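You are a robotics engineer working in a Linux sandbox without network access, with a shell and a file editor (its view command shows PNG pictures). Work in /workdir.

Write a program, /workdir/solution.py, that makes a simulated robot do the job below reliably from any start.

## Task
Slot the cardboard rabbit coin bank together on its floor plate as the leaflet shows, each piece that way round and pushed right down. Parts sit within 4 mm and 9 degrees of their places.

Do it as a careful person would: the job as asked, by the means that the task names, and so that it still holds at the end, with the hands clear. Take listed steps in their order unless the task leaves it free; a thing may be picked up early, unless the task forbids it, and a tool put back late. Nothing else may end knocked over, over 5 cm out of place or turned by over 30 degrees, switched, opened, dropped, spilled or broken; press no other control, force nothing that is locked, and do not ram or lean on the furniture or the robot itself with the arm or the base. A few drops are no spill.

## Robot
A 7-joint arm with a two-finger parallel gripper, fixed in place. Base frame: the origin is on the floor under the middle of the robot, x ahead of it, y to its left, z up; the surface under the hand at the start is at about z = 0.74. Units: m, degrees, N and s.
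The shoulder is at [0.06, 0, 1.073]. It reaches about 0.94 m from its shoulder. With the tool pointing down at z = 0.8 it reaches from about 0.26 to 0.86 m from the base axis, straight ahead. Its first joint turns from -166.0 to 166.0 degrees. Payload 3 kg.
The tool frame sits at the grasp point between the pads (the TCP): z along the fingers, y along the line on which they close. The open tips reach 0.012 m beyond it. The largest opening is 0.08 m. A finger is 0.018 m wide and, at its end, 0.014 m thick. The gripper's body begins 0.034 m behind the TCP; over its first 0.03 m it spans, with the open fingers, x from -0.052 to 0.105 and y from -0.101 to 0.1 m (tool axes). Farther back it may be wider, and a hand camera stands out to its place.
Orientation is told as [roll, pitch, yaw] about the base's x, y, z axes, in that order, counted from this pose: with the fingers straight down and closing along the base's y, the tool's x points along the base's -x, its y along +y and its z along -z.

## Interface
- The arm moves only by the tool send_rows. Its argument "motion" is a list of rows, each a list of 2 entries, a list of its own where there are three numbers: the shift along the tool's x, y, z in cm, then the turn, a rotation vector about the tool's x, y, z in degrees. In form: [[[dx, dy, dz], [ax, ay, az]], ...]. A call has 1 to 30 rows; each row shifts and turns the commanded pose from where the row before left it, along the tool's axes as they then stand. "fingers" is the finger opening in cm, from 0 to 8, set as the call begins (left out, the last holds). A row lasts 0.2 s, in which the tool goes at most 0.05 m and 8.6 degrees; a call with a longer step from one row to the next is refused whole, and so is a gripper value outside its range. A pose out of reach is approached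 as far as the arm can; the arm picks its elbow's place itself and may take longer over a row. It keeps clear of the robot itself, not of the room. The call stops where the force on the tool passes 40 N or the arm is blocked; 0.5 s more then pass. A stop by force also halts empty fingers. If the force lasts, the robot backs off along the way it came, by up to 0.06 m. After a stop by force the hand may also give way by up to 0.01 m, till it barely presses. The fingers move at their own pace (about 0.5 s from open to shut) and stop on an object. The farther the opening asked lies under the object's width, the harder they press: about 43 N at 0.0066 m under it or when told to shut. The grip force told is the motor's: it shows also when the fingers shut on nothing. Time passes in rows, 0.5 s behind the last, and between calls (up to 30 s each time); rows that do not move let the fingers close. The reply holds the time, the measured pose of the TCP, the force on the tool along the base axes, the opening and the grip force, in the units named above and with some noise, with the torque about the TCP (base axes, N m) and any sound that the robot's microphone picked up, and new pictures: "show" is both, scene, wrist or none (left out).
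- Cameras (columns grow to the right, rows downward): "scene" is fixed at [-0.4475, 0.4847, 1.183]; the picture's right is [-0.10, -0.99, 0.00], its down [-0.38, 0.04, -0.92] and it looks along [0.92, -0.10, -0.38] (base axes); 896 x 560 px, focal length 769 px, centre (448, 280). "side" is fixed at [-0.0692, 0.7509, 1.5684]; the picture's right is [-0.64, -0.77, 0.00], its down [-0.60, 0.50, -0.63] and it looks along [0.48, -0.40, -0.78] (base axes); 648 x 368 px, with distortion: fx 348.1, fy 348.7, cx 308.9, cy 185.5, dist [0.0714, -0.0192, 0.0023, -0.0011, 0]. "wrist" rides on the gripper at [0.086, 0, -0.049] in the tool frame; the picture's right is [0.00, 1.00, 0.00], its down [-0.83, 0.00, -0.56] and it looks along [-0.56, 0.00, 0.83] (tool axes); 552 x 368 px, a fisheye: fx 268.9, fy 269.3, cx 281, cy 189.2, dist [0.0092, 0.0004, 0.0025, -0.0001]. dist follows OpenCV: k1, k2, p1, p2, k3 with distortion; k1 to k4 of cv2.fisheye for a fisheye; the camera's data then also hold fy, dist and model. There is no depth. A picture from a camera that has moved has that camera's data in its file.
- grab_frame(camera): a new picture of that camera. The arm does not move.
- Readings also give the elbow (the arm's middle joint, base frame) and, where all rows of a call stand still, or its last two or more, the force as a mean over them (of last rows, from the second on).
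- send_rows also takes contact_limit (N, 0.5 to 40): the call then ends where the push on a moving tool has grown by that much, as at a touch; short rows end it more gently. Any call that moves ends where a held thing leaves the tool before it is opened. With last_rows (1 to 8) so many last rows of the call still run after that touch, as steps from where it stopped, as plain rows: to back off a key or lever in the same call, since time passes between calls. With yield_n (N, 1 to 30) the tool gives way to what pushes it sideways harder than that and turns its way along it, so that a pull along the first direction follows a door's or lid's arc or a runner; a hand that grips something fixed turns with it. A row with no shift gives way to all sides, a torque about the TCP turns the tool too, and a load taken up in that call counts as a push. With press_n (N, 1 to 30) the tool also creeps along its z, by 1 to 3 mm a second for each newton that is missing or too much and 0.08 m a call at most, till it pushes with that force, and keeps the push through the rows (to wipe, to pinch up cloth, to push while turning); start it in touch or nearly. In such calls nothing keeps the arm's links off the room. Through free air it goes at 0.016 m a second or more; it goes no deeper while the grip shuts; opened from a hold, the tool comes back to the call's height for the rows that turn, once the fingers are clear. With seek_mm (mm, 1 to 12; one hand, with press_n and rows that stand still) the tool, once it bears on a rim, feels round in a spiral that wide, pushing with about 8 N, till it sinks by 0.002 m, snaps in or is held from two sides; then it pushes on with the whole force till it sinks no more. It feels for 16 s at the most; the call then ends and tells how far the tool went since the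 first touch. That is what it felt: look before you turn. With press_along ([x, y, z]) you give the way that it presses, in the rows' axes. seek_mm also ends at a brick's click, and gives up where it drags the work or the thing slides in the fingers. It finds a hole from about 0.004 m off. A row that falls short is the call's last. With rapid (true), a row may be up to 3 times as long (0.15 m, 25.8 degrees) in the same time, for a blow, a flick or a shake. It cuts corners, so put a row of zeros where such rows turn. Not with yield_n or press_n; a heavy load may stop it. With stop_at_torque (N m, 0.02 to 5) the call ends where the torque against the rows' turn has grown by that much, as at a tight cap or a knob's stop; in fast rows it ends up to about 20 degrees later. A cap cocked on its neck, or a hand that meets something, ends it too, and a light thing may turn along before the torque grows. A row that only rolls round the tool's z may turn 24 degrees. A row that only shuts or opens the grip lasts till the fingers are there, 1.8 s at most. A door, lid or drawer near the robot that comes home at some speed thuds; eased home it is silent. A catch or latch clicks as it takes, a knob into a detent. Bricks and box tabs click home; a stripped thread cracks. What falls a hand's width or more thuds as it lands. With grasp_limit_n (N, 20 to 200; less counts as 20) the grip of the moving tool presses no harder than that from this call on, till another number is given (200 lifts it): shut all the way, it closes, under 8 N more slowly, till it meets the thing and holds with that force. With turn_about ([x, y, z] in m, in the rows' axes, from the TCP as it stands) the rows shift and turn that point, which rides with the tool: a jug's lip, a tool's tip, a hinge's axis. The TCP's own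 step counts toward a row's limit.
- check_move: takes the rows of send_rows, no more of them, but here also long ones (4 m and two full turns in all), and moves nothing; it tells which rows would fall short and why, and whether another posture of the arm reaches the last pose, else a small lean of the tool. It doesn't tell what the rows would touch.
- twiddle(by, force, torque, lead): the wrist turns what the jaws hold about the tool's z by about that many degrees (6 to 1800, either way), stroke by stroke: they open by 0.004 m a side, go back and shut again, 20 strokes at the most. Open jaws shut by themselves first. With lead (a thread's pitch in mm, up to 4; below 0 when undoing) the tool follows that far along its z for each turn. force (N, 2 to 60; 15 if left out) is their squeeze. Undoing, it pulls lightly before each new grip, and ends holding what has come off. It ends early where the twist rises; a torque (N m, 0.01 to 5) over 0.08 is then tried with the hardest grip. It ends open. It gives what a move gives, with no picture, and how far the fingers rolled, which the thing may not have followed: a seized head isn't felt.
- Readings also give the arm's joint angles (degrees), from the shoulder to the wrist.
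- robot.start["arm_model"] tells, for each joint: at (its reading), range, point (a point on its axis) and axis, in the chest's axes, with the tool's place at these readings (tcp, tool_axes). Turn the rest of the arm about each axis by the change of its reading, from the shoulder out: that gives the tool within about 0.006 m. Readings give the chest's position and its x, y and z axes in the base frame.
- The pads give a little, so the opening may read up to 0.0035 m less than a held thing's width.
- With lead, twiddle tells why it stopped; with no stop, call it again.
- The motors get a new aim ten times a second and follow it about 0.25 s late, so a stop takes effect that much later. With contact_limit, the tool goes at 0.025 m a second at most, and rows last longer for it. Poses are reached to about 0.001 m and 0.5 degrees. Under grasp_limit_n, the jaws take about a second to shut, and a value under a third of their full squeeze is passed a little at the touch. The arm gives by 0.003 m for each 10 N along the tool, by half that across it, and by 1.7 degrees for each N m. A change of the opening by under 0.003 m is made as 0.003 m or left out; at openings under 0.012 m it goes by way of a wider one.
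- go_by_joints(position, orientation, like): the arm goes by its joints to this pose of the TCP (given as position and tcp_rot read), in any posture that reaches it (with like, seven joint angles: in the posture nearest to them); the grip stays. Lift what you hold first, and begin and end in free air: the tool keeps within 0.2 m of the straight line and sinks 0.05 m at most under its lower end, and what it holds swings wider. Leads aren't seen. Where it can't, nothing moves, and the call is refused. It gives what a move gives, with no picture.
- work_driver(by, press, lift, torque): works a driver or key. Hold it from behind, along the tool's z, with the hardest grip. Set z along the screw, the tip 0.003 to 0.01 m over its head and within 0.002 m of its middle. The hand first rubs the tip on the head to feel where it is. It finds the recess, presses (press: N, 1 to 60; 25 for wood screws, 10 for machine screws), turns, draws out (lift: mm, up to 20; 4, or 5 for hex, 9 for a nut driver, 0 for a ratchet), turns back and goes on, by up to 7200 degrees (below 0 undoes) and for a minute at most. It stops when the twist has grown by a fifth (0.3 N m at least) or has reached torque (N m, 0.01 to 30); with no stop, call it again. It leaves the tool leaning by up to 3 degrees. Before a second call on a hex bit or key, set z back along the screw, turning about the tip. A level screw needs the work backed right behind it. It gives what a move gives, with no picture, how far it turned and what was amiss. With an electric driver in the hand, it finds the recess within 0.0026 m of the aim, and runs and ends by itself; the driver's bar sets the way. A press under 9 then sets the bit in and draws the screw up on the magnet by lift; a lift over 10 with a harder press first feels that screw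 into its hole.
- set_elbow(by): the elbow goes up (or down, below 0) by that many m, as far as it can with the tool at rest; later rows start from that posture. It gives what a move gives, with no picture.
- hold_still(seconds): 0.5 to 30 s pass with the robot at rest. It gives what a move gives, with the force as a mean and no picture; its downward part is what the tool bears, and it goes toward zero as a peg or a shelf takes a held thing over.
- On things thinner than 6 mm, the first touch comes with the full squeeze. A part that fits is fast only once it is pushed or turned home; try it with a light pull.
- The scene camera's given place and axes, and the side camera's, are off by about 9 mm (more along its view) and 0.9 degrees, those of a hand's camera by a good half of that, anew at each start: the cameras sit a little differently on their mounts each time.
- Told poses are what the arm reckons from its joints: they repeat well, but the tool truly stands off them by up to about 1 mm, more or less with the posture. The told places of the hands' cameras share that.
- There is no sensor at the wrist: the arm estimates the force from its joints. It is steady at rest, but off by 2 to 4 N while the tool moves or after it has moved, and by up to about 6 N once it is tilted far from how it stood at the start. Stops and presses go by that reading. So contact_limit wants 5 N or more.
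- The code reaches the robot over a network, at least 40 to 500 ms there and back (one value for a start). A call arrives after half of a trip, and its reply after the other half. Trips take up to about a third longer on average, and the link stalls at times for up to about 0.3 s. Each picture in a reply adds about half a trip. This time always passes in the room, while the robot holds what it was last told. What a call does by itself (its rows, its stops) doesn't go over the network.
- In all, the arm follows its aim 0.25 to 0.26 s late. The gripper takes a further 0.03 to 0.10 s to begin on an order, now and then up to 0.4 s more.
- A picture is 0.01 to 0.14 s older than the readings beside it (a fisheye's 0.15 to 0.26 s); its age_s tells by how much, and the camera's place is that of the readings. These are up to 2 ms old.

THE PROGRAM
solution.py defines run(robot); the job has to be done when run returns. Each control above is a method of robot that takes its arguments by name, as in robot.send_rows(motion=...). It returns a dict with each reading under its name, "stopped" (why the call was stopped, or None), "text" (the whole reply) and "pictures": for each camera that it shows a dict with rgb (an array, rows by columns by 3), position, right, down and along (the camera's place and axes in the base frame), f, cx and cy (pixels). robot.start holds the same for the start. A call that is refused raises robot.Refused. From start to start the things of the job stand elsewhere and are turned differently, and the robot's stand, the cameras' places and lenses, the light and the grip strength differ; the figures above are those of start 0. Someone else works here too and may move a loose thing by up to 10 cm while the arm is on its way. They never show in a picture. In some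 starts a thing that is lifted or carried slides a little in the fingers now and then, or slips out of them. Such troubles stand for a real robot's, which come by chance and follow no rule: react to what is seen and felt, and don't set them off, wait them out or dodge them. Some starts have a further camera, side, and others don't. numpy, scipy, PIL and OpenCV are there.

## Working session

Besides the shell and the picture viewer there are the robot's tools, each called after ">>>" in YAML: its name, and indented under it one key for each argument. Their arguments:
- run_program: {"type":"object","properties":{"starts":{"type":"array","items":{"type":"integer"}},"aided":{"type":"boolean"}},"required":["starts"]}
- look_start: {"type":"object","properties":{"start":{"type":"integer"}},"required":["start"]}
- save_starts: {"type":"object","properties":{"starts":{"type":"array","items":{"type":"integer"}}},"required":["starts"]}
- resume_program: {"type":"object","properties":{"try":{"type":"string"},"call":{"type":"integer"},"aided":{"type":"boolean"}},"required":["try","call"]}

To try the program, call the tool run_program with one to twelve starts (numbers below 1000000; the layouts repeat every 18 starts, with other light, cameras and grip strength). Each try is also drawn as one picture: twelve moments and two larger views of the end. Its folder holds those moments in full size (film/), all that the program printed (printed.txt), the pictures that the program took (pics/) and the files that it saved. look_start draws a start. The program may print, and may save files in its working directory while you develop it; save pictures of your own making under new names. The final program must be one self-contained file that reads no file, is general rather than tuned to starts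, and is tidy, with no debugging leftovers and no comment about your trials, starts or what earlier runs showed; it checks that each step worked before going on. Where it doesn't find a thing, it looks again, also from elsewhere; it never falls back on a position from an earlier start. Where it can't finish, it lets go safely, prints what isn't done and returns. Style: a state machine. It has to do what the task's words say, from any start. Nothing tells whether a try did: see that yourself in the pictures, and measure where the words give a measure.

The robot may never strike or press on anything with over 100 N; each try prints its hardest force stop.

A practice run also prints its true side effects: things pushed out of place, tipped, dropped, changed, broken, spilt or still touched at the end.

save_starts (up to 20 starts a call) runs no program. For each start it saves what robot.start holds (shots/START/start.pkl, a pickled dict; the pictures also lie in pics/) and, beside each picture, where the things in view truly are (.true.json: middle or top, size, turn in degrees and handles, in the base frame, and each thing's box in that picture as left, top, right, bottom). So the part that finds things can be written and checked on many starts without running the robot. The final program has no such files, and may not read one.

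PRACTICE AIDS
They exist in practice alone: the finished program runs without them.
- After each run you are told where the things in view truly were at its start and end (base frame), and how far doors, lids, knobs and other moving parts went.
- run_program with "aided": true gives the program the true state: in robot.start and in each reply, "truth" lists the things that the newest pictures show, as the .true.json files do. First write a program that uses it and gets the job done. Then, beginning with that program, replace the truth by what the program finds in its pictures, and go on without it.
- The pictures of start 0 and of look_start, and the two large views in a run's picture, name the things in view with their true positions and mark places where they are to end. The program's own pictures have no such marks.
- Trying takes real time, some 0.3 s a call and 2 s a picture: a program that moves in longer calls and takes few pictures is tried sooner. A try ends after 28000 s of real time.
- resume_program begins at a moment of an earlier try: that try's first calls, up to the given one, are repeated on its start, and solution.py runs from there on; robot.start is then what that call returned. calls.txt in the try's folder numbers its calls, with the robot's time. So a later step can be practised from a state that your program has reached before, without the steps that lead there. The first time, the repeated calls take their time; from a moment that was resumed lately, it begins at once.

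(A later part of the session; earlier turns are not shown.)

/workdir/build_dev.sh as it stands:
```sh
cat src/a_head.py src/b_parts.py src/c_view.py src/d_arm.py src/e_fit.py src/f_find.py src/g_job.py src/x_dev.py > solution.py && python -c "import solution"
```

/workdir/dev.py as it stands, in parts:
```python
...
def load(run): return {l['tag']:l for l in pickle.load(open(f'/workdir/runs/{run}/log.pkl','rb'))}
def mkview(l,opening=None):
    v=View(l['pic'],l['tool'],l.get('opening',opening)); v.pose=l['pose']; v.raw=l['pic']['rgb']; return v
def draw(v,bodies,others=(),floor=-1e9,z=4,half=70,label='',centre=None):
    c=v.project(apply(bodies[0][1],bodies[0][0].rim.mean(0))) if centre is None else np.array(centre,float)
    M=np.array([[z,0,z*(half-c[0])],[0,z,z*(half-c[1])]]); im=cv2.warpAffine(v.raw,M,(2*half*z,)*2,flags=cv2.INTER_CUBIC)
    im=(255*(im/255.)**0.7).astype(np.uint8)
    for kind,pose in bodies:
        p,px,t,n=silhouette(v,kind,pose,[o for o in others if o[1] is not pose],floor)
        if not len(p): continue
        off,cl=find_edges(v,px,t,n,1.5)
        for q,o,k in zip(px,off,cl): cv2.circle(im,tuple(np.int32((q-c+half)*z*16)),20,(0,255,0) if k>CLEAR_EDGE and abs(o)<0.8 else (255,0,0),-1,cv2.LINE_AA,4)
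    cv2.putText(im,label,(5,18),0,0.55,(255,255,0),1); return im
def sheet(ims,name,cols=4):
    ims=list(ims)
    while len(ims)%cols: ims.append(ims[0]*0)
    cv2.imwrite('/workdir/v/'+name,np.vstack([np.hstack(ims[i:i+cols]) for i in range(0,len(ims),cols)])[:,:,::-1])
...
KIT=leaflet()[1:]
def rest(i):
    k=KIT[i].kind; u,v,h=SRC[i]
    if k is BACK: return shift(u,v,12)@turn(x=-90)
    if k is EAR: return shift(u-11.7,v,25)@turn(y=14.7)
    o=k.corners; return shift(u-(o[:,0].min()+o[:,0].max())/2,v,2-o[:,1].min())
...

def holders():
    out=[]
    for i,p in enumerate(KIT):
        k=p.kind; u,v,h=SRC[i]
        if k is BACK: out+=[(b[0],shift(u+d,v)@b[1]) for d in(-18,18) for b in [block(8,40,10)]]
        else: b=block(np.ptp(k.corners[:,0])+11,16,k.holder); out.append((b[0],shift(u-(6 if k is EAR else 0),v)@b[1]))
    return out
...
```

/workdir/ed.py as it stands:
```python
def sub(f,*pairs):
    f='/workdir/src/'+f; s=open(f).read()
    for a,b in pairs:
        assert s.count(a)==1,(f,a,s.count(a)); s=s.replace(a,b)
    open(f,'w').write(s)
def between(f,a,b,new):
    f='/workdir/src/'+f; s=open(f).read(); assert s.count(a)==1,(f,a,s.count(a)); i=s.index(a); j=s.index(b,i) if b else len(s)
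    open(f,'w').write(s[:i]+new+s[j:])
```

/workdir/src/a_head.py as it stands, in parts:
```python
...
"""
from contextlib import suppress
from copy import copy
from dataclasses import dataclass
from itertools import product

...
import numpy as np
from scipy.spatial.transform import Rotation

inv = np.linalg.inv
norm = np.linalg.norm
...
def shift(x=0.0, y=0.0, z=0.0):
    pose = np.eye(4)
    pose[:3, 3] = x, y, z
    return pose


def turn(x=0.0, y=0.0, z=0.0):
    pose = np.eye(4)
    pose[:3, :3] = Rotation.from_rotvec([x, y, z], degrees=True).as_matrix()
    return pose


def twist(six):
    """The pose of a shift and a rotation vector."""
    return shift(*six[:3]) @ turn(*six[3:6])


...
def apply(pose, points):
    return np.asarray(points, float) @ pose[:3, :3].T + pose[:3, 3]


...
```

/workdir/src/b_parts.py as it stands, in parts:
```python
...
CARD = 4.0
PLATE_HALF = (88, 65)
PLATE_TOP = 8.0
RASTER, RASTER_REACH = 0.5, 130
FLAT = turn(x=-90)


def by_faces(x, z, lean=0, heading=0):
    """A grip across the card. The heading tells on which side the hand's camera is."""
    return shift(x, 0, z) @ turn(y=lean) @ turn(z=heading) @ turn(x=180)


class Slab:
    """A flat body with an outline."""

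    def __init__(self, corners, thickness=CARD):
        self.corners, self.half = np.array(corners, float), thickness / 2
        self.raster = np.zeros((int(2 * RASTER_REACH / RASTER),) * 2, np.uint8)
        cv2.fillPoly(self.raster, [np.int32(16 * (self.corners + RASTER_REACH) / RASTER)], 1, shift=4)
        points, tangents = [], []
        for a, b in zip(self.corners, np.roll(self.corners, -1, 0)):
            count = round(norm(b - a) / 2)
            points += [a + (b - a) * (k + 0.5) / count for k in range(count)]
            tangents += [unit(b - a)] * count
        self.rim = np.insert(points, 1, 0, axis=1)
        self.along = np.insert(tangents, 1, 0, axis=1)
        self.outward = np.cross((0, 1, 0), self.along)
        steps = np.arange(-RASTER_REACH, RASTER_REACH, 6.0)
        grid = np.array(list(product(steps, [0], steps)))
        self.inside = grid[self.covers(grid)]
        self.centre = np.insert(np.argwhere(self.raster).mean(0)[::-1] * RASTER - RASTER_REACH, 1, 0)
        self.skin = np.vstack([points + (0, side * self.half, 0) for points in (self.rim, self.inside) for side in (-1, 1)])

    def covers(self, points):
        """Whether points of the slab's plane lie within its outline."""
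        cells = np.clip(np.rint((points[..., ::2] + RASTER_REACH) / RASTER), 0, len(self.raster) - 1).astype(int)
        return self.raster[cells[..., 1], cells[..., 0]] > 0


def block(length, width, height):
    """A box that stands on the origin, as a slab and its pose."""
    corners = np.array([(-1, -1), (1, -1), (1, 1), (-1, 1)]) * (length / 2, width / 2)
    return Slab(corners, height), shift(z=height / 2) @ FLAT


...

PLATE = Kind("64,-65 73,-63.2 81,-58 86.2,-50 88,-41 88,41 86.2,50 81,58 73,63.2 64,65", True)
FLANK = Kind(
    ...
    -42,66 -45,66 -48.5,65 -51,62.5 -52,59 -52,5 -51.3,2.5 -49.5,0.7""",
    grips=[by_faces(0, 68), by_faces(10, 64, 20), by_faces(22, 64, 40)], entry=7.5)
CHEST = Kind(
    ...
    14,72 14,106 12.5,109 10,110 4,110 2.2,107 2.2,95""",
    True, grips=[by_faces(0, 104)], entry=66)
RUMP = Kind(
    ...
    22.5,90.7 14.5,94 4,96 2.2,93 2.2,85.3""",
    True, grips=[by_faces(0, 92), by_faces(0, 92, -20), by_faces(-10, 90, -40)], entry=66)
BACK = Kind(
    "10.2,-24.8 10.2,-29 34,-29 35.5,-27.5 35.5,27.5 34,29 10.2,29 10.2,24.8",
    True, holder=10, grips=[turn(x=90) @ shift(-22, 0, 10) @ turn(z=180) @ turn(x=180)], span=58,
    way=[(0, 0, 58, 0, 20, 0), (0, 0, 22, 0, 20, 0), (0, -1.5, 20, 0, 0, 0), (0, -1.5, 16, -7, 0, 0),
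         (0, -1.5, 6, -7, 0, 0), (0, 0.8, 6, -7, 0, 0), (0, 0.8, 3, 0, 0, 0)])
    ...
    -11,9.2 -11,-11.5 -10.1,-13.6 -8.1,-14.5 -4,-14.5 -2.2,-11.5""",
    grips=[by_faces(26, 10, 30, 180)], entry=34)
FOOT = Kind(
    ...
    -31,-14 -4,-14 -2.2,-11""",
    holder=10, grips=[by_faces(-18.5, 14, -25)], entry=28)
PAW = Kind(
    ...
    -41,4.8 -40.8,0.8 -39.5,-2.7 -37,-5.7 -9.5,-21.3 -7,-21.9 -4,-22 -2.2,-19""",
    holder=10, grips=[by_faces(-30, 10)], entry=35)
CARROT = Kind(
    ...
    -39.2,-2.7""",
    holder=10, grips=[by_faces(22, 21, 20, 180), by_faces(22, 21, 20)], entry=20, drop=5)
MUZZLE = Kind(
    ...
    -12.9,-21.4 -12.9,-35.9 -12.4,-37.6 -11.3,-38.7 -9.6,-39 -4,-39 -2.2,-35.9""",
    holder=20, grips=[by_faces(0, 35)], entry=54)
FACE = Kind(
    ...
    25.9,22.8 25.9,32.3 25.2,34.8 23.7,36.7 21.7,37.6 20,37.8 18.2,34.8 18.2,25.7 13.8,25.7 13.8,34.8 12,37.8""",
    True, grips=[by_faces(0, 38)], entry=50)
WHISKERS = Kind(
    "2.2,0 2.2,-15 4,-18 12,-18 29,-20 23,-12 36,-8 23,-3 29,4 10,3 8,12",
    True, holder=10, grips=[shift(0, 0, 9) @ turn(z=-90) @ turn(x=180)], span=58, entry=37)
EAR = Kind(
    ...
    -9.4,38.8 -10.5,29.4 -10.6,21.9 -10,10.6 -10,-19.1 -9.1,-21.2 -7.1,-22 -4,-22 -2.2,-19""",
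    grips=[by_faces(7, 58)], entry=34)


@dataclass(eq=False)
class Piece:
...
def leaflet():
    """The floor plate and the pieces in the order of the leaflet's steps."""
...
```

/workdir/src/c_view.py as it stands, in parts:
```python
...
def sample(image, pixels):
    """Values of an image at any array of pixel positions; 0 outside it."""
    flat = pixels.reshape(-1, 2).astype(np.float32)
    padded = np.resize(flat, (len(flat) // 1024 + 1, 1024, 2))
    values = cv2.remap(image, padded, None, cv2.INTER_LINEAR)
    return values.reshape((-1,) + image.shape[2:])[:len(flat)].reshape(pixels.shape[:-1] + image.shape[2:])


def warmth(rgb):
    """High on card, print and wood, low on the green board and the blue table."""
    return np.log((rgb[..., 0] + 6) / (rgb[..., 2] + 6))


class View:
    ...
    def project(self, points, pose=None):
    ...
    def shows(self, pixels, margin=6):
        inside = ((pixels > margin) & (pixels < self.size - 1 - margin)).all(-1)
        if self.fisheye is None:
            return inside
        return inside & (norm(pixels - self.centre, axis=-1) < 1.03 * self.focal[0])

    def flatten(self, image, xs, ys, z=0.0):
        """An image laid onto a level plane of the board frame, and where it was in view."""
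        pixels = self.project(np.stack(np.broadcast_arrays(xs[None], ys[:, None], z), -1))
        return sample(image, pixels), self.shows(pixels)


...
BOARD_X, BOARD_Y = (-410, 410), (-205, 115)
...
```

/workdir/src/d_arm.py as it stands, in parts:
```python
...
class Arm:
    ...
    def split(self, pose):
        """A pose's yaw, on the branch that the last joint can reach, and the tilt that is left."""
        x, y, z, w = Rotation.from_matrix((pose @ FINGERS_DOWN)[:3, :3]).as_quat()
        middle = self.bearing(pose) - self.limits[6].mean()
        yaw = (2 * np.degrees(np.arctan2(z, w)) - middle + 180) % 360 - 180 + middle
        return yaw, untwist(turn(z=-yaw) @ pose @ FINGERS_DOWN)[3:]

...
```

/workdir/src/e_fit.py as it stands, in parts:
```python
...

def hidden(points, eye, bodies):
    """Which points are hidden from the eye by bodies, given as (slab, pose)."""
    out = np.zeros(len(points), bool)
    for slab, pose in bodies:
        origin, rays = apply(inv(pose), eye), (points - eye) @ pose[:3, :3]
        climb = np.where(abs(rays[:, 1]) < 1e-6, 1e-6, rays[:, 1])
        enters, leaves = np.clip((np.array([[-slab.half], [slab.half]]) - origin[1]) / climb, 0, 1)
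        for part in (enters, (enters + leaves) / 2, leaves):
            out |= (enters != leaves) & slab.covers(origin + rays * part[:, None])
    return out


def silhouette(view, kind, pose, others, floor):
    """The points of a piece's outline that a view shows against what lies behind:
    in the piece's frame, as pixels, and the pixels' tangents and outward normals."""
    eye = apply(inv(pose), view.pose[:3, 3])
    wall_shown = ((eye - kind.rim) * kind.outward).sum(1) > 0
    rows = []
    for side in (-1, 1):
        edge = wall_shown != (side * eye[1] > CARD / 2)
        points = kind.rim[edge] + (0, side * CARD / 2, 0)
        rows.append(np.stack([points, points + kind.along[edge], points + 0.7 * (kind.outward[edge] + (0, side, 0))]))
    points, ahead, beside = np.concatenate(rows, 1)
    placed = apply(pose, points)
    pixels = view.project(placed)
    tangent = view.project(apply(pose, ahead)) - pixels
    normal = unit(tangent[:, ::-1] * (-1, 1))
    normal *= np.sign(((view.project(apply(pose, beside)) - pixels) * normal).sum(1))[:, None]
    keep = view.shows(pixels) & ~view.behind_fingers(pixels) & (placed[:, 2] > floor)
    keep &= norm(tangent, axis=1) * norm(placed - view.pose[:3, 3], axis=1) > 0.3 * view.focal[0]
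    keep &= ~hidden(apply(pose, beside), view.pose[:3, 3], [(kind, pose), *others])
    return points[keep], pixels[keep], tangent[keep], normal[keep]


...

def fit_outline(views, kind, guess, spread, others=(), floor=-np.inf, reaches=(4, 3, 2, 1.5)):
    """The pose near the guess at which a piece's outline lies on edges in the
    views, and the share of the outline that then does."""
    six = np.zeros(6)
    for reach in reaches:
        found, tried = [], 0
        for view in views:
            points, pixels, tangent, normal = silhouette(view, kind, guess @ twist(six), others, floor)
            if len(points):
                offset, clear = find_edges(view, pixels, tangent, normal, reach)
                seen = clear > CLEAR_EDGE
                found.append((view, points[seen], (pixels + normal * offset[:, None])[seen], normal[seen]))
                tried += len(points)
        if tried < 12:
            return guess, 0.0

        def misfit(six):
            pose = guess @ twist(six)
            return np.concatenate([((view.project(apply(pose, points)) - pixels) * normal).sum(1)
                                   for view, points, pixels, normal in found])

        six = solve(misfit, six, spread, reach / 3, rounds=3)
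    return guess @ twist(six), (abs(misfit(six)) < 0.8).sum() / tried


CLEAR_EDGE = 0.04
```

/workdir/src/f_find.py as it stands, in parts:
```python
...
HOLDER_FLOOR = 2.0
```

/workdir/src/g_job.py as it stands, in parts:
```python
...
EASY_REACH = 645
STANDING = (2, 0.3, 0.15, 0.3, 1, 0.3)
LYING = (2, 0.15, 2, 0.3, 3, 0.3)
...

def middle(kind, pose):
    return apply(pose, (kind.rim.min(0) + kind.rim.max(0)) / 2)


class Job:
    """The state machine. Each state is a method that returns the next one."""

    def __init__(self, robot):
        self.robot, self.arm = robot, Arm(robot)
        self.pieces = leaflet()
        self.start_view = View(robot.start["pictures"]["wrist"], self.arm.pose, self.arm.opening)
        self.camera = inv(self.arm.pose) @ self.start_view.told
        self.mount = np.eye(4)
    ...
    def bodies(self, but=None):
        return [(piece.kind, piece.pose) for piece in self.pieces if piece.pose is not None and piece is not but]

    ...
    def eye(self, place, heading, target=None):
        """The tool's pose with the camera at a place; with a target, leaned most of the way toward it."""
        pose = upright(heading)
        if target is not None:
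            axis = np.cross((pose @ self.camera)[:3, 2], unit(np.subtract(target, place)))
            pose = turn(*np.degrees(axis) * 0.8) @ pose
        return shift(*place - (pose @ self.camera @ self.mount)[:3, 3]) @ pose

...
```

View /workdir/v/top.png

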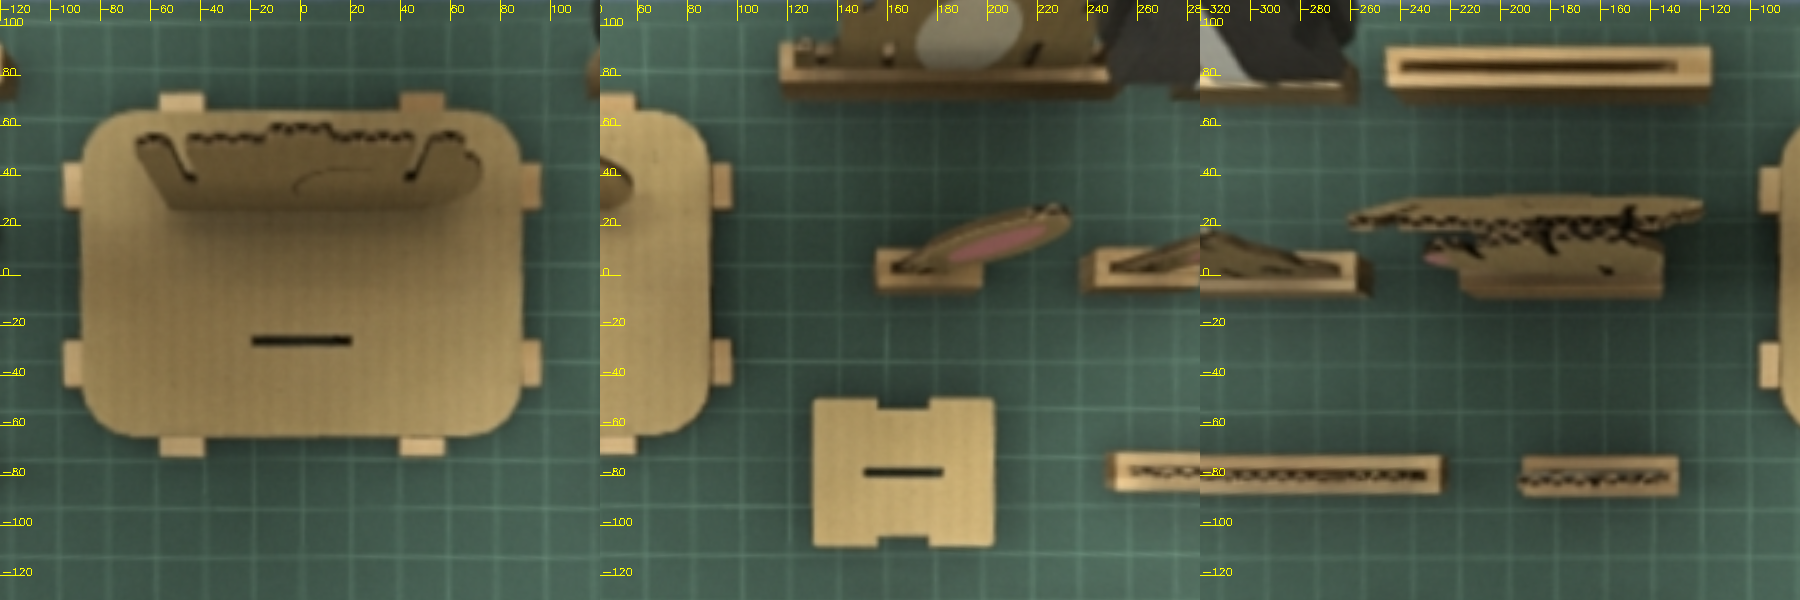

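```bash
cd /workdir && cp -r src tmp/src_v1 && python - <<'E'
from ed import *
sub('a_head.py',('from contextlib import suppress','from collections import namedtuple\nfrom contextlib import suppress'),
 ('from scipy.spatial.transform import Rotation','from scipy import ndimage\nfrom scipy.spatial import ConvexHull\nfrom scipy.spatial.transform import Rotation'))
between('b_parts.py','def by_faces','class Slab','''Grip = namedtuple("Grip", "pose span")


def by_faces(x, z, lean=0, heading=0):
    """A grip across the card. The heading tells on which side the hand's camera is."""
    return Grip(shift(x, 0, z) @ turn(y=lean) @ turn(z=heading) @ turn(x=180), CARD)


''')
between('b_parts.py','def block','PLATE = Kind','''def block(length, width, height, place):
    """A box that stands on a place, as a slab and its pose."""
    corners = np.array([(-1, -1), (1, -1), (1, 1), (-1, 1)]) * (length / 2, width / 2)
    return Slab(corners, height), place @ shift(z=height / 2) @ FLAT


def cloud(bodies):
    """Points on the skins of bodies, each given as (slab, pose)."""
    return np.vstack([apply(pose, slab.skin) for slab, pose in bodies])


def overlap(slab, pose, bodies):
    """The share of a slab that lies inside other bodies."""
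    inside = np.zeros(len(slab.inside), bool)
    for other, where in bodies:
        points = apply(inv(where) @ pose, slab.inside)
        inside |= other.covers(points) & (abs(points[:, 1]) < other.half + 1)
    return inside.mean()


class Kind(Slab):
    """A shape of the kit, which comes in a holder so high. `entry` is the height over its seat
    from which it may touch others on its way down. `way` leads to there, as shifts and turns
    from the seat along the board's axes. `drop` is how far short of the seat the hand has to stop."""

    def __init__(self, outline, mirrored=False, holder=16, grips=(), entry=0.0, way=None, drop=0.0):
        corners = np.array([pair.split(",") for pair in outline.split()], float)
        super().__init__(np.vstack([corners, corners[::-1] * (-1, 1)]) if mirrored else corners)
        self.mirrored, self.holder, self.grips = mirrored, holder, grips
        self.entry, self.drop = entry, drop
        self.way = way or [(0, 0, entry + 30, 0, 0, 0)]


''')
sub('b_parts.py',
 ('[by_faces(0, 68), by_faces(10, 64, 20), by_faces(22, 64, 40)]','[by_faces(0, 48), by_faces(6, 47, 20), by_faces(20, 54, 40)]'),
 ('by_faces(0, 104)','by_faces(0, 85)'),
 ('[by_faces(0, 92), by_faces(0, 92, -20), by_faces(-10, 90, -40)]','[by_faces(0, 81), by_faces(0, 81, -20), by_faces(-8, 80, -40)]'),
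 ('grips=[turn(x=90) @ shift(-22, 0, 10) @ turn(z=180) @ turn(x=180)], span=58,','grips=[Grip(inv(FLAT) @ shift(-22, 0, z) @ turn(y=180), 58) for z in (10, 10.8)],'),
 ('by_faces(26, 10, 30, 180)','by_faces(25.5, 7.5, 30, 180)'),
 ('by_faces(-18.5, 14, -25)','by_faces(-18.5, 13, -25)'),
 ('by_faces(-30, 10)','by_faces(-29, 4)'),
 ('[by_faces(22, 21, 20, 180), by_faces(22, 21, 20)], entry=20, drop=5','[by_faces(22, 19, 22, 180), by_faces(22, 19, 22)], entry=20, drop=6.5'),
 ('by_faces(0, 35)','by_faces(-15, 15)'),
 ('[by_faces(0, 38)]','[by_faces(-17, 17), by_faces(17, 17)]'),
 ('2.2,0 2.2,-15 4,-18 12,-18 29,-20 23,-12','2.2,0 2.2,-17 4,-20 29,-19.6 23,-12'),
 ('grips=[shift(0, 0, 9) @ turn(z=-90) @ turn(x=180)], span=58,','grips=[Grip(shift(z=8) @ turn(z=-90) @ turn(x=180), 58)],'),
 ('by_faces(7, 58)','by_faces(7, 56)'),
 ('PLATE_TOP = 8.0\n','PLATE_TOP = 8.0\nHOLDER_FLOOR = 2.0\n'),
 ('''@dataclass(eq=False)''','''STOPS = [block(18, 146, 7, shift(x=x)) for x in (-48, 48)] + [block(192, 18, 7, shift(y=y)) for y in (-36, 36)]


def middle(kind, pose):
    rim = apply(pose, kind.rim)
    return (rim.min(0) + rim.max(0)) / 2


def holder(kind, pose):
    """The holder in which a piece stands along the board, or on which the back lies."""
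    size = (44, 40) if kind is BACK else (np.ptp(apply(pose, kind.rim)[:, 0]) + 11, 16)
    return block(*size, kind.holder, shift(*middle(kind, pose)[:2]))


@dataclass(eq=False)'''))
sub('c_view.py',('''    def flatten(self''','''    def cover(self, bodies):
        """Where the picture shows these bodies, with a small margin."""
        mask = np.zeros_like(self.green)
        for slab, pose in bodies:
            for y in np.linspace(-slab.half, slab.half, int(slab.half) + 1):
                pixels = self.project(apply(pose, slab.rim + (0, y, 0)))
                if self.shows(pixels).any():
                    cv2.fillPoly(mask, [np.int32(pixels.round())], 1)
        return cv2.dilate(mask, np.ones((5, 5)))

    def flatten(self'''))
sub('e_fit.py',('pose, others, floor):','pose, others):'),(' & (placed[:, 2] > floor)',''),('others=(), floor=-np.inf, reaches','others, reaches'),('guess @ twist(six), others, floor)','guess @ twist(six), others)'),
 ('\n\nCLEAR_EDGE = 0.04\n',''),('def hidden(','''CLEAR_EDGE = 0.04
STANDING = (2, 0.3, 0.15, 0.3, 1, 0.3)
LYING = (2, 0.15, 2, 0.3, 3, 0.3)
SEATED = (0.3, 0.3, 0.3, 1, 1, 3)
FREE = (2, 2, 2, 3, 3, 3)


def hidden('''))
between('g_job.py','STANDING = ','PROBES','')
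between('g_job.py','def middle','class Job','')
open('src/f_find.py','w').write('''

# ---------------------------------------------------------------- finding pieces

CELL = 2.0


class Space:
    """What views tell of a box of the board frame. A cell is -0.5 where one of them sees the
    board or table through it, 0 where they see known bodies, 1 where they all see something else."""

    def __init__(self, views, known, low, high):
        self.low = np.array(low, float)
        self.xs, self.ys, self.zs = (np.arange(a, b, CELL) for a, b in zip(low, high))
        images = [np.dstack([np.clip((warmth(view.rgb) - view.board_warmth) / 0.25, 0, 1),
                             1 - view.cover(known), view.fingers]) for view in views]
        self.cells = np.stack([self.layer(views, images, y) for y in self.ys], 1)

    def layer(self, views, images, y):
        points = np.stack(np.broadcast_arrays(self.xs[:, None], y, self.zs), -1)
        solid, novel, count = 1, 0, 0
        for view, image in zip(views, images):
            pixels = view.project(points)
            warm, unknown, fingers = np.moveaxis(sample(image, pixels), -1, 0)
            shown = view.shows(pixels) & (fingers == 0) & (norm(points - view.pose[:3, 3], axis=-1) < 480)
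            solid = np.minimum(solid, np.where(shown, warm, 1))
            novel, count = novel + shown * unknown, count + shown
        return np.float32(solid * (count >= 2) * (novel / np.maximum(count, 1) + 0.5) - 0.5)

    def at(self, points):
        return ndimage.map_coordinates(self.cells, np.moveaxis((points - self.low) / CELL, -1, 0), order=1, cval=-0.5)

    def match(self, kind, poses):
        """Near 1 for poses at which a piece is filled, with nothing new just outside its outline."""
        inside, ring = (np.einsum("nij,pj->npi", poses[:, :3, :3], points) + poses[:, None, :3, 3]
                        for points in (kind.inside, kind.ring))
        return self.at(inside).mean(1) - np.maximum(self.at(ring), 0).mean(1)


def stencils(inside):
    """The weights of Space.match for a shape's picture: on its inside and on a ring round it."""
    ring = ndimage.binary_dilation(inside, iterations=3) & ~inside
    return np.stack([inside / inside.sum(), ring / -ring.sum()])


def standing_places(space, kind):
    """Likely poses of a piece that stands in a holder along the board, with their scores."""
    above = space.zs > 11
    cells = space.cells[..., above]
    cells = cells - 0.25 * (np.roll(cells, 5, 1) + np.roll(cells, -5, 1) + 1)
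    waves = np.fft.rfft([cells, np.maximum(cells, 0)], axis=1)
    window = np.stack(np.broadcast_arrays(np.fft.ifftshift(space.xs - space.xs[len(space.xs) // 2])[:, None],
                                          0, space.zs[above]), -1)
    found = []
    for yaw, pitch in product((0,) if kind.mirrored else (0, 180), (-15, 0, 15)):
        pose = turn(z=yaw) @ turn(y=pitch)
        pose = shift(z=HOLDER_FLOOR - apply(pose, kind.rim)[:, 2].min()) @ pose
        weights = np.fft.rfft(stencils(kind.covers(apply(inv(pose), window))), axis=1).conj()
        score = np.fft.irfft(np.einsum("skyz,skz->ky", waves, weights), len(space.xs), axis=0)
        for i, j in np.argwhere((score == ndimage.maximum_filter(score, 11)) & (score > 0)):
            found.append((score[i, j], shift(space.xs[i], space.ys[j]) @ pose))
    return sorted(found, key=lambda item: -item[0])


def planes_through(space, count=3):
    """For each of the largest new lumps and each way that a card may face, the fullest plane."""
    lumps = ndimage.gaussian_filter(np.maximum(space.cells, 0) ** 2, 6)
    cells = np.argwhere(space.cells > 0.2)
    points, weights = space.low + CELL * cells, space.cells[tuple(cells.T)]
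    for _ in range(count):
        if len(points) < 30:
            return
        centre = points[lumps[tuple(cells.T)].argmax()]
        near = norm(points - centre, axis=1) < 75
        for tilt in range(0, 91, 10):
            for yaw in np.linspace(0, 360, 1 + round(35 * np.sin(np.radians(tilt))), endpoint=False):
                plane = shift(*centre) @ turn(z=yaw) @ turn(x=tilt) @ FLAT
                layers = np.int32((points[near] - centre) @ plane[:3, 1] / CELL + 40.5)
                fullest = np.convolve(np.bincount(layers, weights[near], 81), (1, 2, 1), "same").argmax()
                yield plane @ shift(y=CELL * (fullest - 40))
        cells, points, weights = cells[~near], points[~near], weights[~near]


def climb(space, kind, pose):
    """The best matching pose near a guess, and its score."""
    chance = np.random.default_rng(0)
    for size in np.geomspace(4, 0.6, 10):
        steps = np.tile(np.eye(4), (40, 1, 1))
        steps[1:, :3, :3] = Rotation.from_rotvec(chance.normal(0, size, (39, 3)), degrees=True).as_matrix()
        steps[1:, :3, 3] = chance.normal(0, size / 2, (39, 3))
        poses = pose @ shift(*kind.centre) @ steps @ shift(*-kind.centre)
        scores = space.match(kind, poses)
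        pose = poses[scores.argmax()]
    return scores.max(), pose


def loose_places(space, kind):
    """Likely poses of a piece that may lie or lean in any way, with their scores."""
    steps = np.fft.ifftshift(np.arange(-48, 48) * 2.5)
    window = np.stack(np.broadcast_arrays(steps[:, None], 0, steps), -1)
    spins = [turn(y=spin) @ turn(z=flip) @ shift(*-kind.centre)
             for spin in range(0, 360, 12) for flip in ((0,) if kind.mirrored else (0, 180))]
    weights = np.fft.rfft2([stencils(kind.covers(apply(inv(spin), window))) for spin in spins]).conj()
    found = []
    for plane in planes_through(space):
        cells = space.at(apply(plane, window))
        score = np.fft.irfft2((np.fft.rfft2([cells, np.maximum(cells, 0)]) * weights).sum(1))
        for spin in np.argsort(-score.max((1, 2)))[:3]:
            i, j = np.unravel_index(score[spin].argmax(), cells.shape)
            found.append((score[spin, i, j], plane @ shift(*window[i, j]) @ spins[spin]))
    found = [climb(space, kind, pose) for _, pose in distinct(kind, found, 40, 8)]
    return distinct(kind, found, 12, 4)


def apart(kind, a, b):
    """How far a piece's outline lies from itself between two poses."""
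    return norm(apply(a, kind.rim) - apply(b, kind.rim), axis=1).max()


def distinct(kind, found, count, spacing):
    """The best of scored poses that lie well apart."""
    kept = []
    for score, pose in sorted(found, key=lambda item: -item[0]):
        if len(kept) < count and all(apart(kind, pose, other) > spacing for _, other in kept):
            kept.append((score, pose))
    return kept


def find_kit(views, pieces, known):
    """Sets the poses of pieces that stand in holders, the largest first; gives the holders."""
    space = Space(views, known, (-420, BOARD_Y[0], 10), (420, BOARD_Y[1], 120))
    holders, places = [], {kind: standing_places(space, kind) for kind in {piece.kind for piece in pieces}}
    for piece in sorted(pieces, key=lambda piece: -len(piece.kind.inside)):
        kind = piece.kind
        others = known + holders + [(other.kind, other.pose) for other in pieces if other.pose is not None]
        taken = cloud(others)[::4, :2]
        free = (item for item in places[kind]
                if norm(apply(item[1], kind.rim[::6])[:, None, :2] - taken, axis=2).min() > 12)
        fits = [(score, *fit_outline(views, kind, pose, STANDING, others + [holder(kind, pose)]))
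                for score, pose in islice(free, 4)]
        score, pose, share = max(fits, key=lambda fit: fit[0] + fit[2], default=(0, None, 0))
        piece.note = [(round(float(a), 2), round(float(c), 2)) for a, _, c in fits]  #DBG
        if share > 0.35:
            piece.pose = pose
            holders.append(holder(kind, pose))
    return holders
''')
sub('a_head.py',('from itertools import product','from itertools import islice, product'))
sub('b_parts.py',('''        self.centre = np.insert''','''        self.ring = (self.rim + 4 * self.outward)[::2]
        self.ring = self.ring[~self.covers(self.ring)]
        self.centre = np.insert'''))
s=open('dev.py').read()
s=s.replace('others=(),floor=-1e9,','others=(),').replace('if o[1] is not pose],floor)','if o[1] is not pose])')
s=s[:s.index('def holders():')]+'def holders(): return [holder(p.kind,rest(i)) for i,p in enumerate(KIT)]\n'
open('dev.py','w').write(s)
E
cat > t_find.py <<'E'
from dev import *
import sys,time
def views(run):
    L=load(run); out=[]
    for t,l in L.items():
        if t.startswith('-1 survey'): break
        if t.startswith('-1 extra') and abs(l['pose'][0,3])<300: out.append(mkview(l))
    return out
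def truth(p): return min((rest(i) for i,q in enumerate(KIT) if q.kind is p.kind),key=lambda R:apart(p.kind,R,p.pose))
if __name__=='__main__':
  for run in sys.argv[1:]:
    vs=views(run); K=leaflet(); known=STOPS+[(PLATE,K[0].pose)]
    t=time.time(); P=[p for p in K[1:] if p.kind is not BACK]; H=find_kit(vs,P,known); print(run,len(vs),round(time.time()-t,1))
    for p in P: print('  %-10s'%p.name,None if p.pose is None else round(apart(p.kind,truth(p),p.pose),1),p.note)
    t=time.time(); known+=H+[(p.kind,p.pose) for p in P if p.pose is not None]
    sp=Space(vs,known,(-420,BOARD_Y[0],0),(420,BOARD_Y[1],60)); c=loose_places(sp,BACK); print('back',round(time.time()-t,1))
    for s,Q in c[:5]:
        R,q=fit_outline(vs,BACK,Q,FREE,known); print('  %.2f %.2f'%(s,q),R[:3,3],R[:3,1])
E
python t_find.py 011_start32 011_start23
```

```text
011_start32 8 9.1
  far flank  0.6 [(0.76, 0.84), (0.71, 0.8), (0.57, 0.65), (0.54, 0.3)]
  near flank 0.9 [(0.71, 0.8), (0.54, 0.61), (0.51, 0.41), (0.51, 0.29)]
  chest      0.9 [(0.55, 0.69), (0.39, 0.26), (0.38, 0.21), (0.36, 0.25)]
  rump       0.7 [(0.74, 0.75), (0.5, 0.3), (0.48, 0.33), (0.27, 0.18)]
  tail       474.6 [(0.55, 0.3), (0.49, 0.35), (0.48, 0.31), (0.44, 0.45)]
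  far foot   0.9 [(0.61, 0.61), (0.58, 0.53), (0.42, 0.4), (0.42, 0.37)]
  near foot  1.0 [(0.58, 0.53), (0.42, 0.37), (0.39, 0.2), (0.37, 0.17)]
  far paw    0.6 [(0.54, 0.74), (0.46, 0.3), (0.44, 0.29), (0.39, 0.12)]
  near paw   None [(0.46, 0.3), (0.39, 0.12), (0.38, 0.19), (0.33, 0.24)]
  carrot     2.0 [(0.77, 0.61), (0.5, 0.18), (0.32, 0.23), (0.31, 0.15)]
  muzzle     0.8 [(0.44, 0.67), (0.28, 0.52), (0.25, 0.12), (0.22, 0.16)]
  face       1.3 [(0.51, 0.54), (0.38, 0.11), (0.35, 0.14), (0.33, 0.16)]
  whiskers   1.0 [(0.7, 0.48), (0.44, 0.2), (0.43, 0.22), (0.41, 0.21)]
  far ear    1.3 [(0.66, 0.74), (0.51, 0.61), (0.47, 0.28), (0.44, 0.27)]
  near ear   1.8 [(0.51, 0.61), (0.33, 0.23), (0.3, 0.2), (0.14, 0.11)]
back 4.1
  0.99 0.85 [165.36 -80.04  13.18] [-0.01 -0.01 -1.  ]
  0.99 0.85 [165.36 -80.04  13.16] [-0.01 -0.01 -1.  ]
  0.99 0.86 [165.35 -80.04  13.15] [-0.01 -0.01 -1.  ]
  0.99 0.85 [165.36 -80.05  13.18] [-0.01 -0.01 -1.  ]
  0.98 0.85 [165.36 -80.05  13.17] [-0.01 -0.   -1.  ]
011_start23 8 9.4
  far flank  0.3 [(0.76, 0.81), (0.76, 0.83), (0.58, 0.62), (0.56, 0.64)]
  near flank 0.5 [(0.76, 0.81), (0.55, 0.32), (0.51, 0.42), (0.47, 0.44)]
  chest      0.4 [(0.73, 0.74), (0.39, 0.23), (0.36, 0.2), (0.34, 0.25)]
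  rump       0.8 [(0.72, 0.75), (0.47, 0.25), (0.47, 0.31), (0.22, 0.14)]
  tail       1.1 [(0.6, 0.43), (0.5, 0.27), (0.46, 0.25), (0.45, 0.35)]
  far foot   1.3 [(0.61, 0.5), (0.58, 0.65), (0.46, 0.21), (0.45, 0.21)]
  near foot  0.7 [(0.61, 0.5), (0.46, 0.21), (0.41, 0.19), (0.39, 0.22)]
  far paw    1.5 [(0.48, 0.62), (0.46, 0.57), (0.42, 0.26), (0.41, 0.24)]
  near paw   1.3 [(0.46, 0.57), (0.4, 0.18), (0.4, 0.21), (0.39, 0.18)]
  carrot     1.4 [(0.7, 0.5), (0.51, 0.39), (0.34, 0.2), (0.33, 0.1)]
  muzzle     0.9 [(0.39, 0.65), (0.22, 0.48), (0.18, 0.28), (0.17, 0.18)]
  face       1.5 [(0.47, 0.65), (0.29, 0.11), (0.29, 0.14), (0.28, 0.2)]
  whiskers   1.0 [(0.68, 0.52), (0.48, 0.18), (0.47, 0.19), (0.42, 0.31)]
  far ear    1.2 [(0.65, 0.72), (0.51, 0.61), (0.47, 0.27), (0.44, 0.24)]
  near ear   1.8 [(0.51, 0.61), (0.33, 0.21), (0.3, 0.17), (0.14, 0.08)]
back 4.0
  0.99 0.85 [165.41 -78.86  13.29] [-0.01 -0.01 -1.  ]
  0.99 0.85 [165.4  -78.86  13.27] [-0.01 -0.01 -1.  ]
  0.99 0.84 [165.4  -78.87  13.26] [-0.01 -0.   -1.  ]
  0.98 0.85 [165.4  -78.87  13.27] [-0.01 -0.01 -1.  ]
  0.98 0.85 [165.39 -78.87  13.23] [-0.01 -0.01 -1.  ]
```

```bash
cd /workdir && cat > t_x.py <<'E'
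from t_find import *
vs=views('011_start32'); W=[(p.kind,rest(i)) for i,p in enumerate(KIT)]+holders()
ims=[]
for i in (5,9):
  for v in vs:
    p,px,t,n=silhouette(v,KIT[i].kind,rest(i),W[:i]+W[i+1:])
    if len(p)>10: ims.append(draw(v,[W[i]],W,z=4,half=45))
sheet(ims,'x.png',5)
E
python t_x.py
```

```text
(no output)
```

View /workdir/v/x.png

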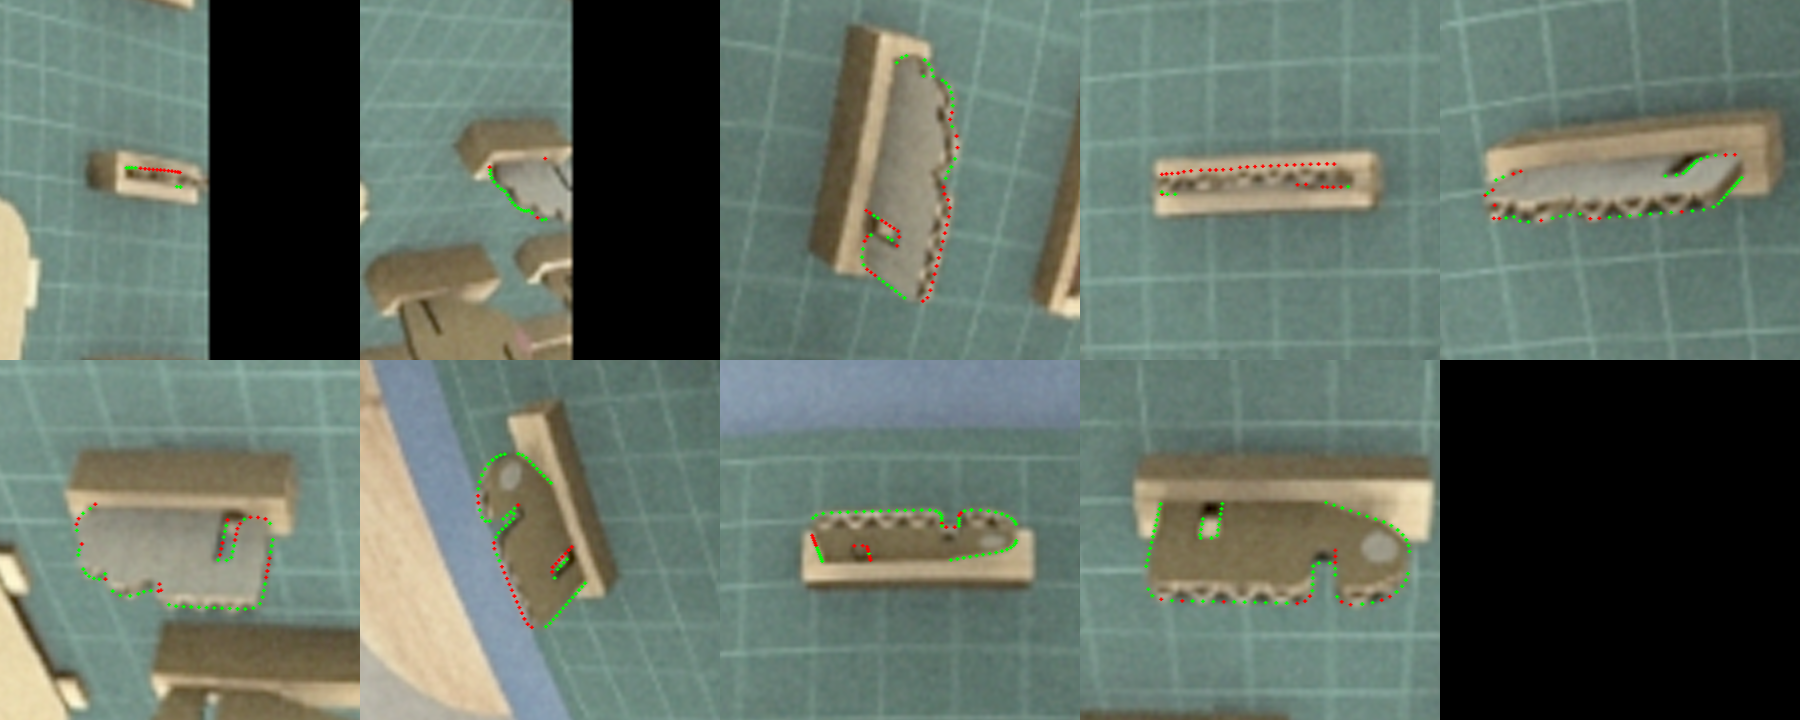

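```bash
cd /workdir && python - <<'E'
from ed import *
between('f_find.py','def find_kit',None,'''def find_kit(views, pieces, known):
    """Sets the poses of pieces that stand in holders, the surest first; gives the holders."""
    space = Space(views, known, (-420, BOARD_Y[0], 10), (420, BOARD_Y[1], 120))
    fits, holders = [], []
    for kind in dict.fromkeys(piece.kind for piece in pieces):
        for score, pose in standing_places(space, kind)[:5]:
            for reaches in ((6, 4), (3, 2, 1.5)):
                pose, share = fit_outline(views, kind, pose, STANDING, known + [holder(kind, pose)], reaches)
            fits.append((score + share, kind, pose))
    find_kit.fits = fits  #DBG
    for rating, kind, pose in sorted(fits, key=lambda fit: -fit[0]):
        piece = next((piece for piece in pieces if piece.kind is kind and piece.pose is None), None)
        taken = cloud(known + holders)[::3, :2]
        if piece and rating > 0.75 and norm(apply(pose, kind.rim[::6])[:, None, :2] - taken, axis=2).min() > 10:
            piece.pose = pose
            holders.append(holder(kind, pose))
    return holders
''')
sub('a_head.py',('from itertools import islice, product','from itertools import product'))
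s=open('t_find.py').read()
s=s[:s.index("    t=time.time(); P=")]+'''    t=time.time(); P=[p for p in K[1:] if p.kind is not BACK]; H=find_kit(vs,P,known); out=[]
    for p in P:
        if p.pose is None: out.append(p.name+' NONE'); continue
        me=next(f[0] for f in find_kit.fits if f[2] is p.pose); c=middle(p.kind,p.pose)
        rival=max([f[0] for f in find_kit.fits if f[2] is not p.pose and abs(middle(f[1],f[2])-c)[0]<45 and abs(middle(f[1],f[2])-c)[1]<15],default=0)
        out.append('%s %.1f %.2f/%.2f'%(p.name.split()[-1][:4],apart(p.kind,truth(p),p.pose),me,rival))
    print(run,len(vs),round(time.time()-t),' | '.join(out))
'''
open('t_find.py','w').write(s)
E
export OMP_NUM_THREADS=1 OPENBLAS_NUM_THREADS=1; python t_find.py 011_start{32,23,25,28,29} > tmp/a.txt & OMP_NUM_THREADS=1 python t_find.py 011_start{35,37,42,45} > tmp/b.txt; wait; cat tmp/a.txt tmp/b.txt
```

```text
011_start32 8 8 flan 1.1 1.59/1.20 | flan 1.2 1.52/1.14 | ches 1.4 1.24/0.00 | rump 0.7 1.51/0.87 | tail 0.6 1.11/0.78 | foot 1.3 1.24/0.64 | foot 0.6 1.07/0.66 | paw 0.5 1.30/0.88 | paw 0.8 1.28/0.88 | carr 1.9 1.39/1.04 | muzz 0.9 1.12/0.69 | face 0.8 1.10/0.90 | whis 1.0 1.19/0.65 | ear 1.3 1.40/0.80 | ear 1.3 1.18/0.00
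011_start23 8 8 flan 1.3 1.60/1.24 | flan 0.7 1.59/1.21 | ches 0.6 1.47/0.68 | rump 1.0 1.48/0.84 | tail 0.2 1.14/0.81 | foot 1.1 1.12/0.65 | foot 0.5 1.00/0.63 | paw 0.9 1.23/0.86 | paw 0.5 1.21/0.79 | carr 0.9 1.33/0.99 | muzz 1.0 1.04/0.00 | face 1.1 1.13/0.00 | whis 1.3 1.19/0.92 | ear 1.2 1.37/0.80 | ear 1.3 1.25/0.00
011_start25 8 8 flan 0.8 1.58/0.85 | flan 1.0 1.48/0.91 | ches 0.8 1.47/0.64 | rump 1.0 1.49/0.88 | tail 0.4 1.17/0.83 | foot 1.3 1.17/0.60 | foot 1.6 1.08/0.66 | paw 0.7 1.31/0.91 | paw 0.4 1.28/0.88 | carr 1.8 1.35/1.00 | muzz 0.6 1.11/0.49 | face 0.8 1.13/0.70 | whis 1.1 1.20/0.68 | ear 1.4 1.38/0.76 | ear 1.3 1.15/0.00
011_start28 8 8 flan 0.9 1.57/1.19 | flan 1.0 1.52/1.12 | ches 0.7 1.44/0.63 | rump 0.8 1.48/0.87 | tail 0.3 1.14/0.82 | foot 1.2 1.06/0.66 | foot 1.5 1.02/0.69 | paw 0.3 1.27/0.89 | paw 0.8 1.26/0.86 | carr 1.8 1.30/0.95 | muzz 0.8 1.09/0.50 | face 0.8 1.11/0.82 | whis 1.3 1.18/0.76 | ear 1.1 1.37/0.76 | ear 1.2 1.20/0.00
011_start29 8 8 flan 1.3 1.61/1.23 | flan 2.5 1.61/1.28 | ches 0.6 1.44/0.68 | rump 0.6 1.48/0.85 | tail 0.4 1.19/0.81 | foot 0.4 1.03/0.64 | foot 0.8 1.03/0.63 | paw 1.0 1.31/1.20 | paw 1.0 1.28/0.88 | carr 1.9 1.12/0.83 | muzz 0.9 1.06/0.00 | face 1.0 1.13/0.00 | whis 1.5 1.32/0.77 | ear 1.2 1.43/0.78 | ear 1.2 1.24/0.00
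011_start35 8 8 flan 0.6 1.60/1.23 | flan 0.9 1.59/1.22 | ches 0.5 1.47/0.69 | rump 0.5 1.49/0.87 | tail 0.4 1.11/0.78 | foot 1.3 1.19/0.70 | foot 1.8 1.19/0.65 | paw 1.0 1.28/1.23 | paw 0.9 1.23/0.88 | carr 1.9 1.36/0.95 | muzz 1.1 1.14/0.51 | face 1.2 1.17/0.63 | whis 1.4 1.23/0.75 | ear 1.0 1.40/0.89 | ear 1.4 1.25/0.00
011_start37 8 8 flan 1.1 1.52/1.14 | flan 1.1 1.48/1.08 | ches 0.7 1.42/0.64 | rump 1.2 1.45/0.84 | tail 0.8 1.13/0.82 | foot 1.5 1.15/0.62 | foot 1.6 1.07/0.66 | paw 0.5 1.27/0.86 | paw 0.8 1.26/0.89 | carr 1.1 1.32/0.91 | muzz 0.8 1.10/0.49 | face 0.8 1.09/0.67 | whis 1.3 1.12/0.94 | ear 1.3 1.37/0.82 | ear 1.3 1.18/0.00
011_start42 8 8 flan 1.1 1.54/1.17 | flan 0.9 1.48/0.88 | ches 0.5 1.42/0.68 | rump 0.8 1.49/0.84 | tail 0.7 1.05/0.80 | foot 1.6 1.17/0.64 | foot 1.7 1.05/0.69 | paw 0.8 1.27/0.80 | paw 0.6 1.27/0.91 | carr 1.3 1.28/1.07 | muzz 0.7 1.09/0.50 | face 0.8 1.11/0.69 | whis 1.0 1.16/0.96 | ear 1.2 1.36/0.84 | ear 1.3 1.16/0.00
011_start45 8 8 flan 1.3 1.55/1.11 | flan 1.0 1.53/0.84 | ches 0.9 1.30/0.50 | rump 1.1 1.30/0.85 | tail 0.8 1.10/0.82 | foot 1.6 1.16/0.64 | foot 1.6 1.09/0.66 | paw 0.9 1.28/0.87 | paw 0.4 1.25/0.86 | carr 2.0 1.30/0.91 | muzz 0.7 1.06/0.50 | face 0.8 1.10/0.59 | whis 1.3 1.17/0.93 | ear 1.3 1.33/0.81 | ear 1.4 1.15/0.00
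```

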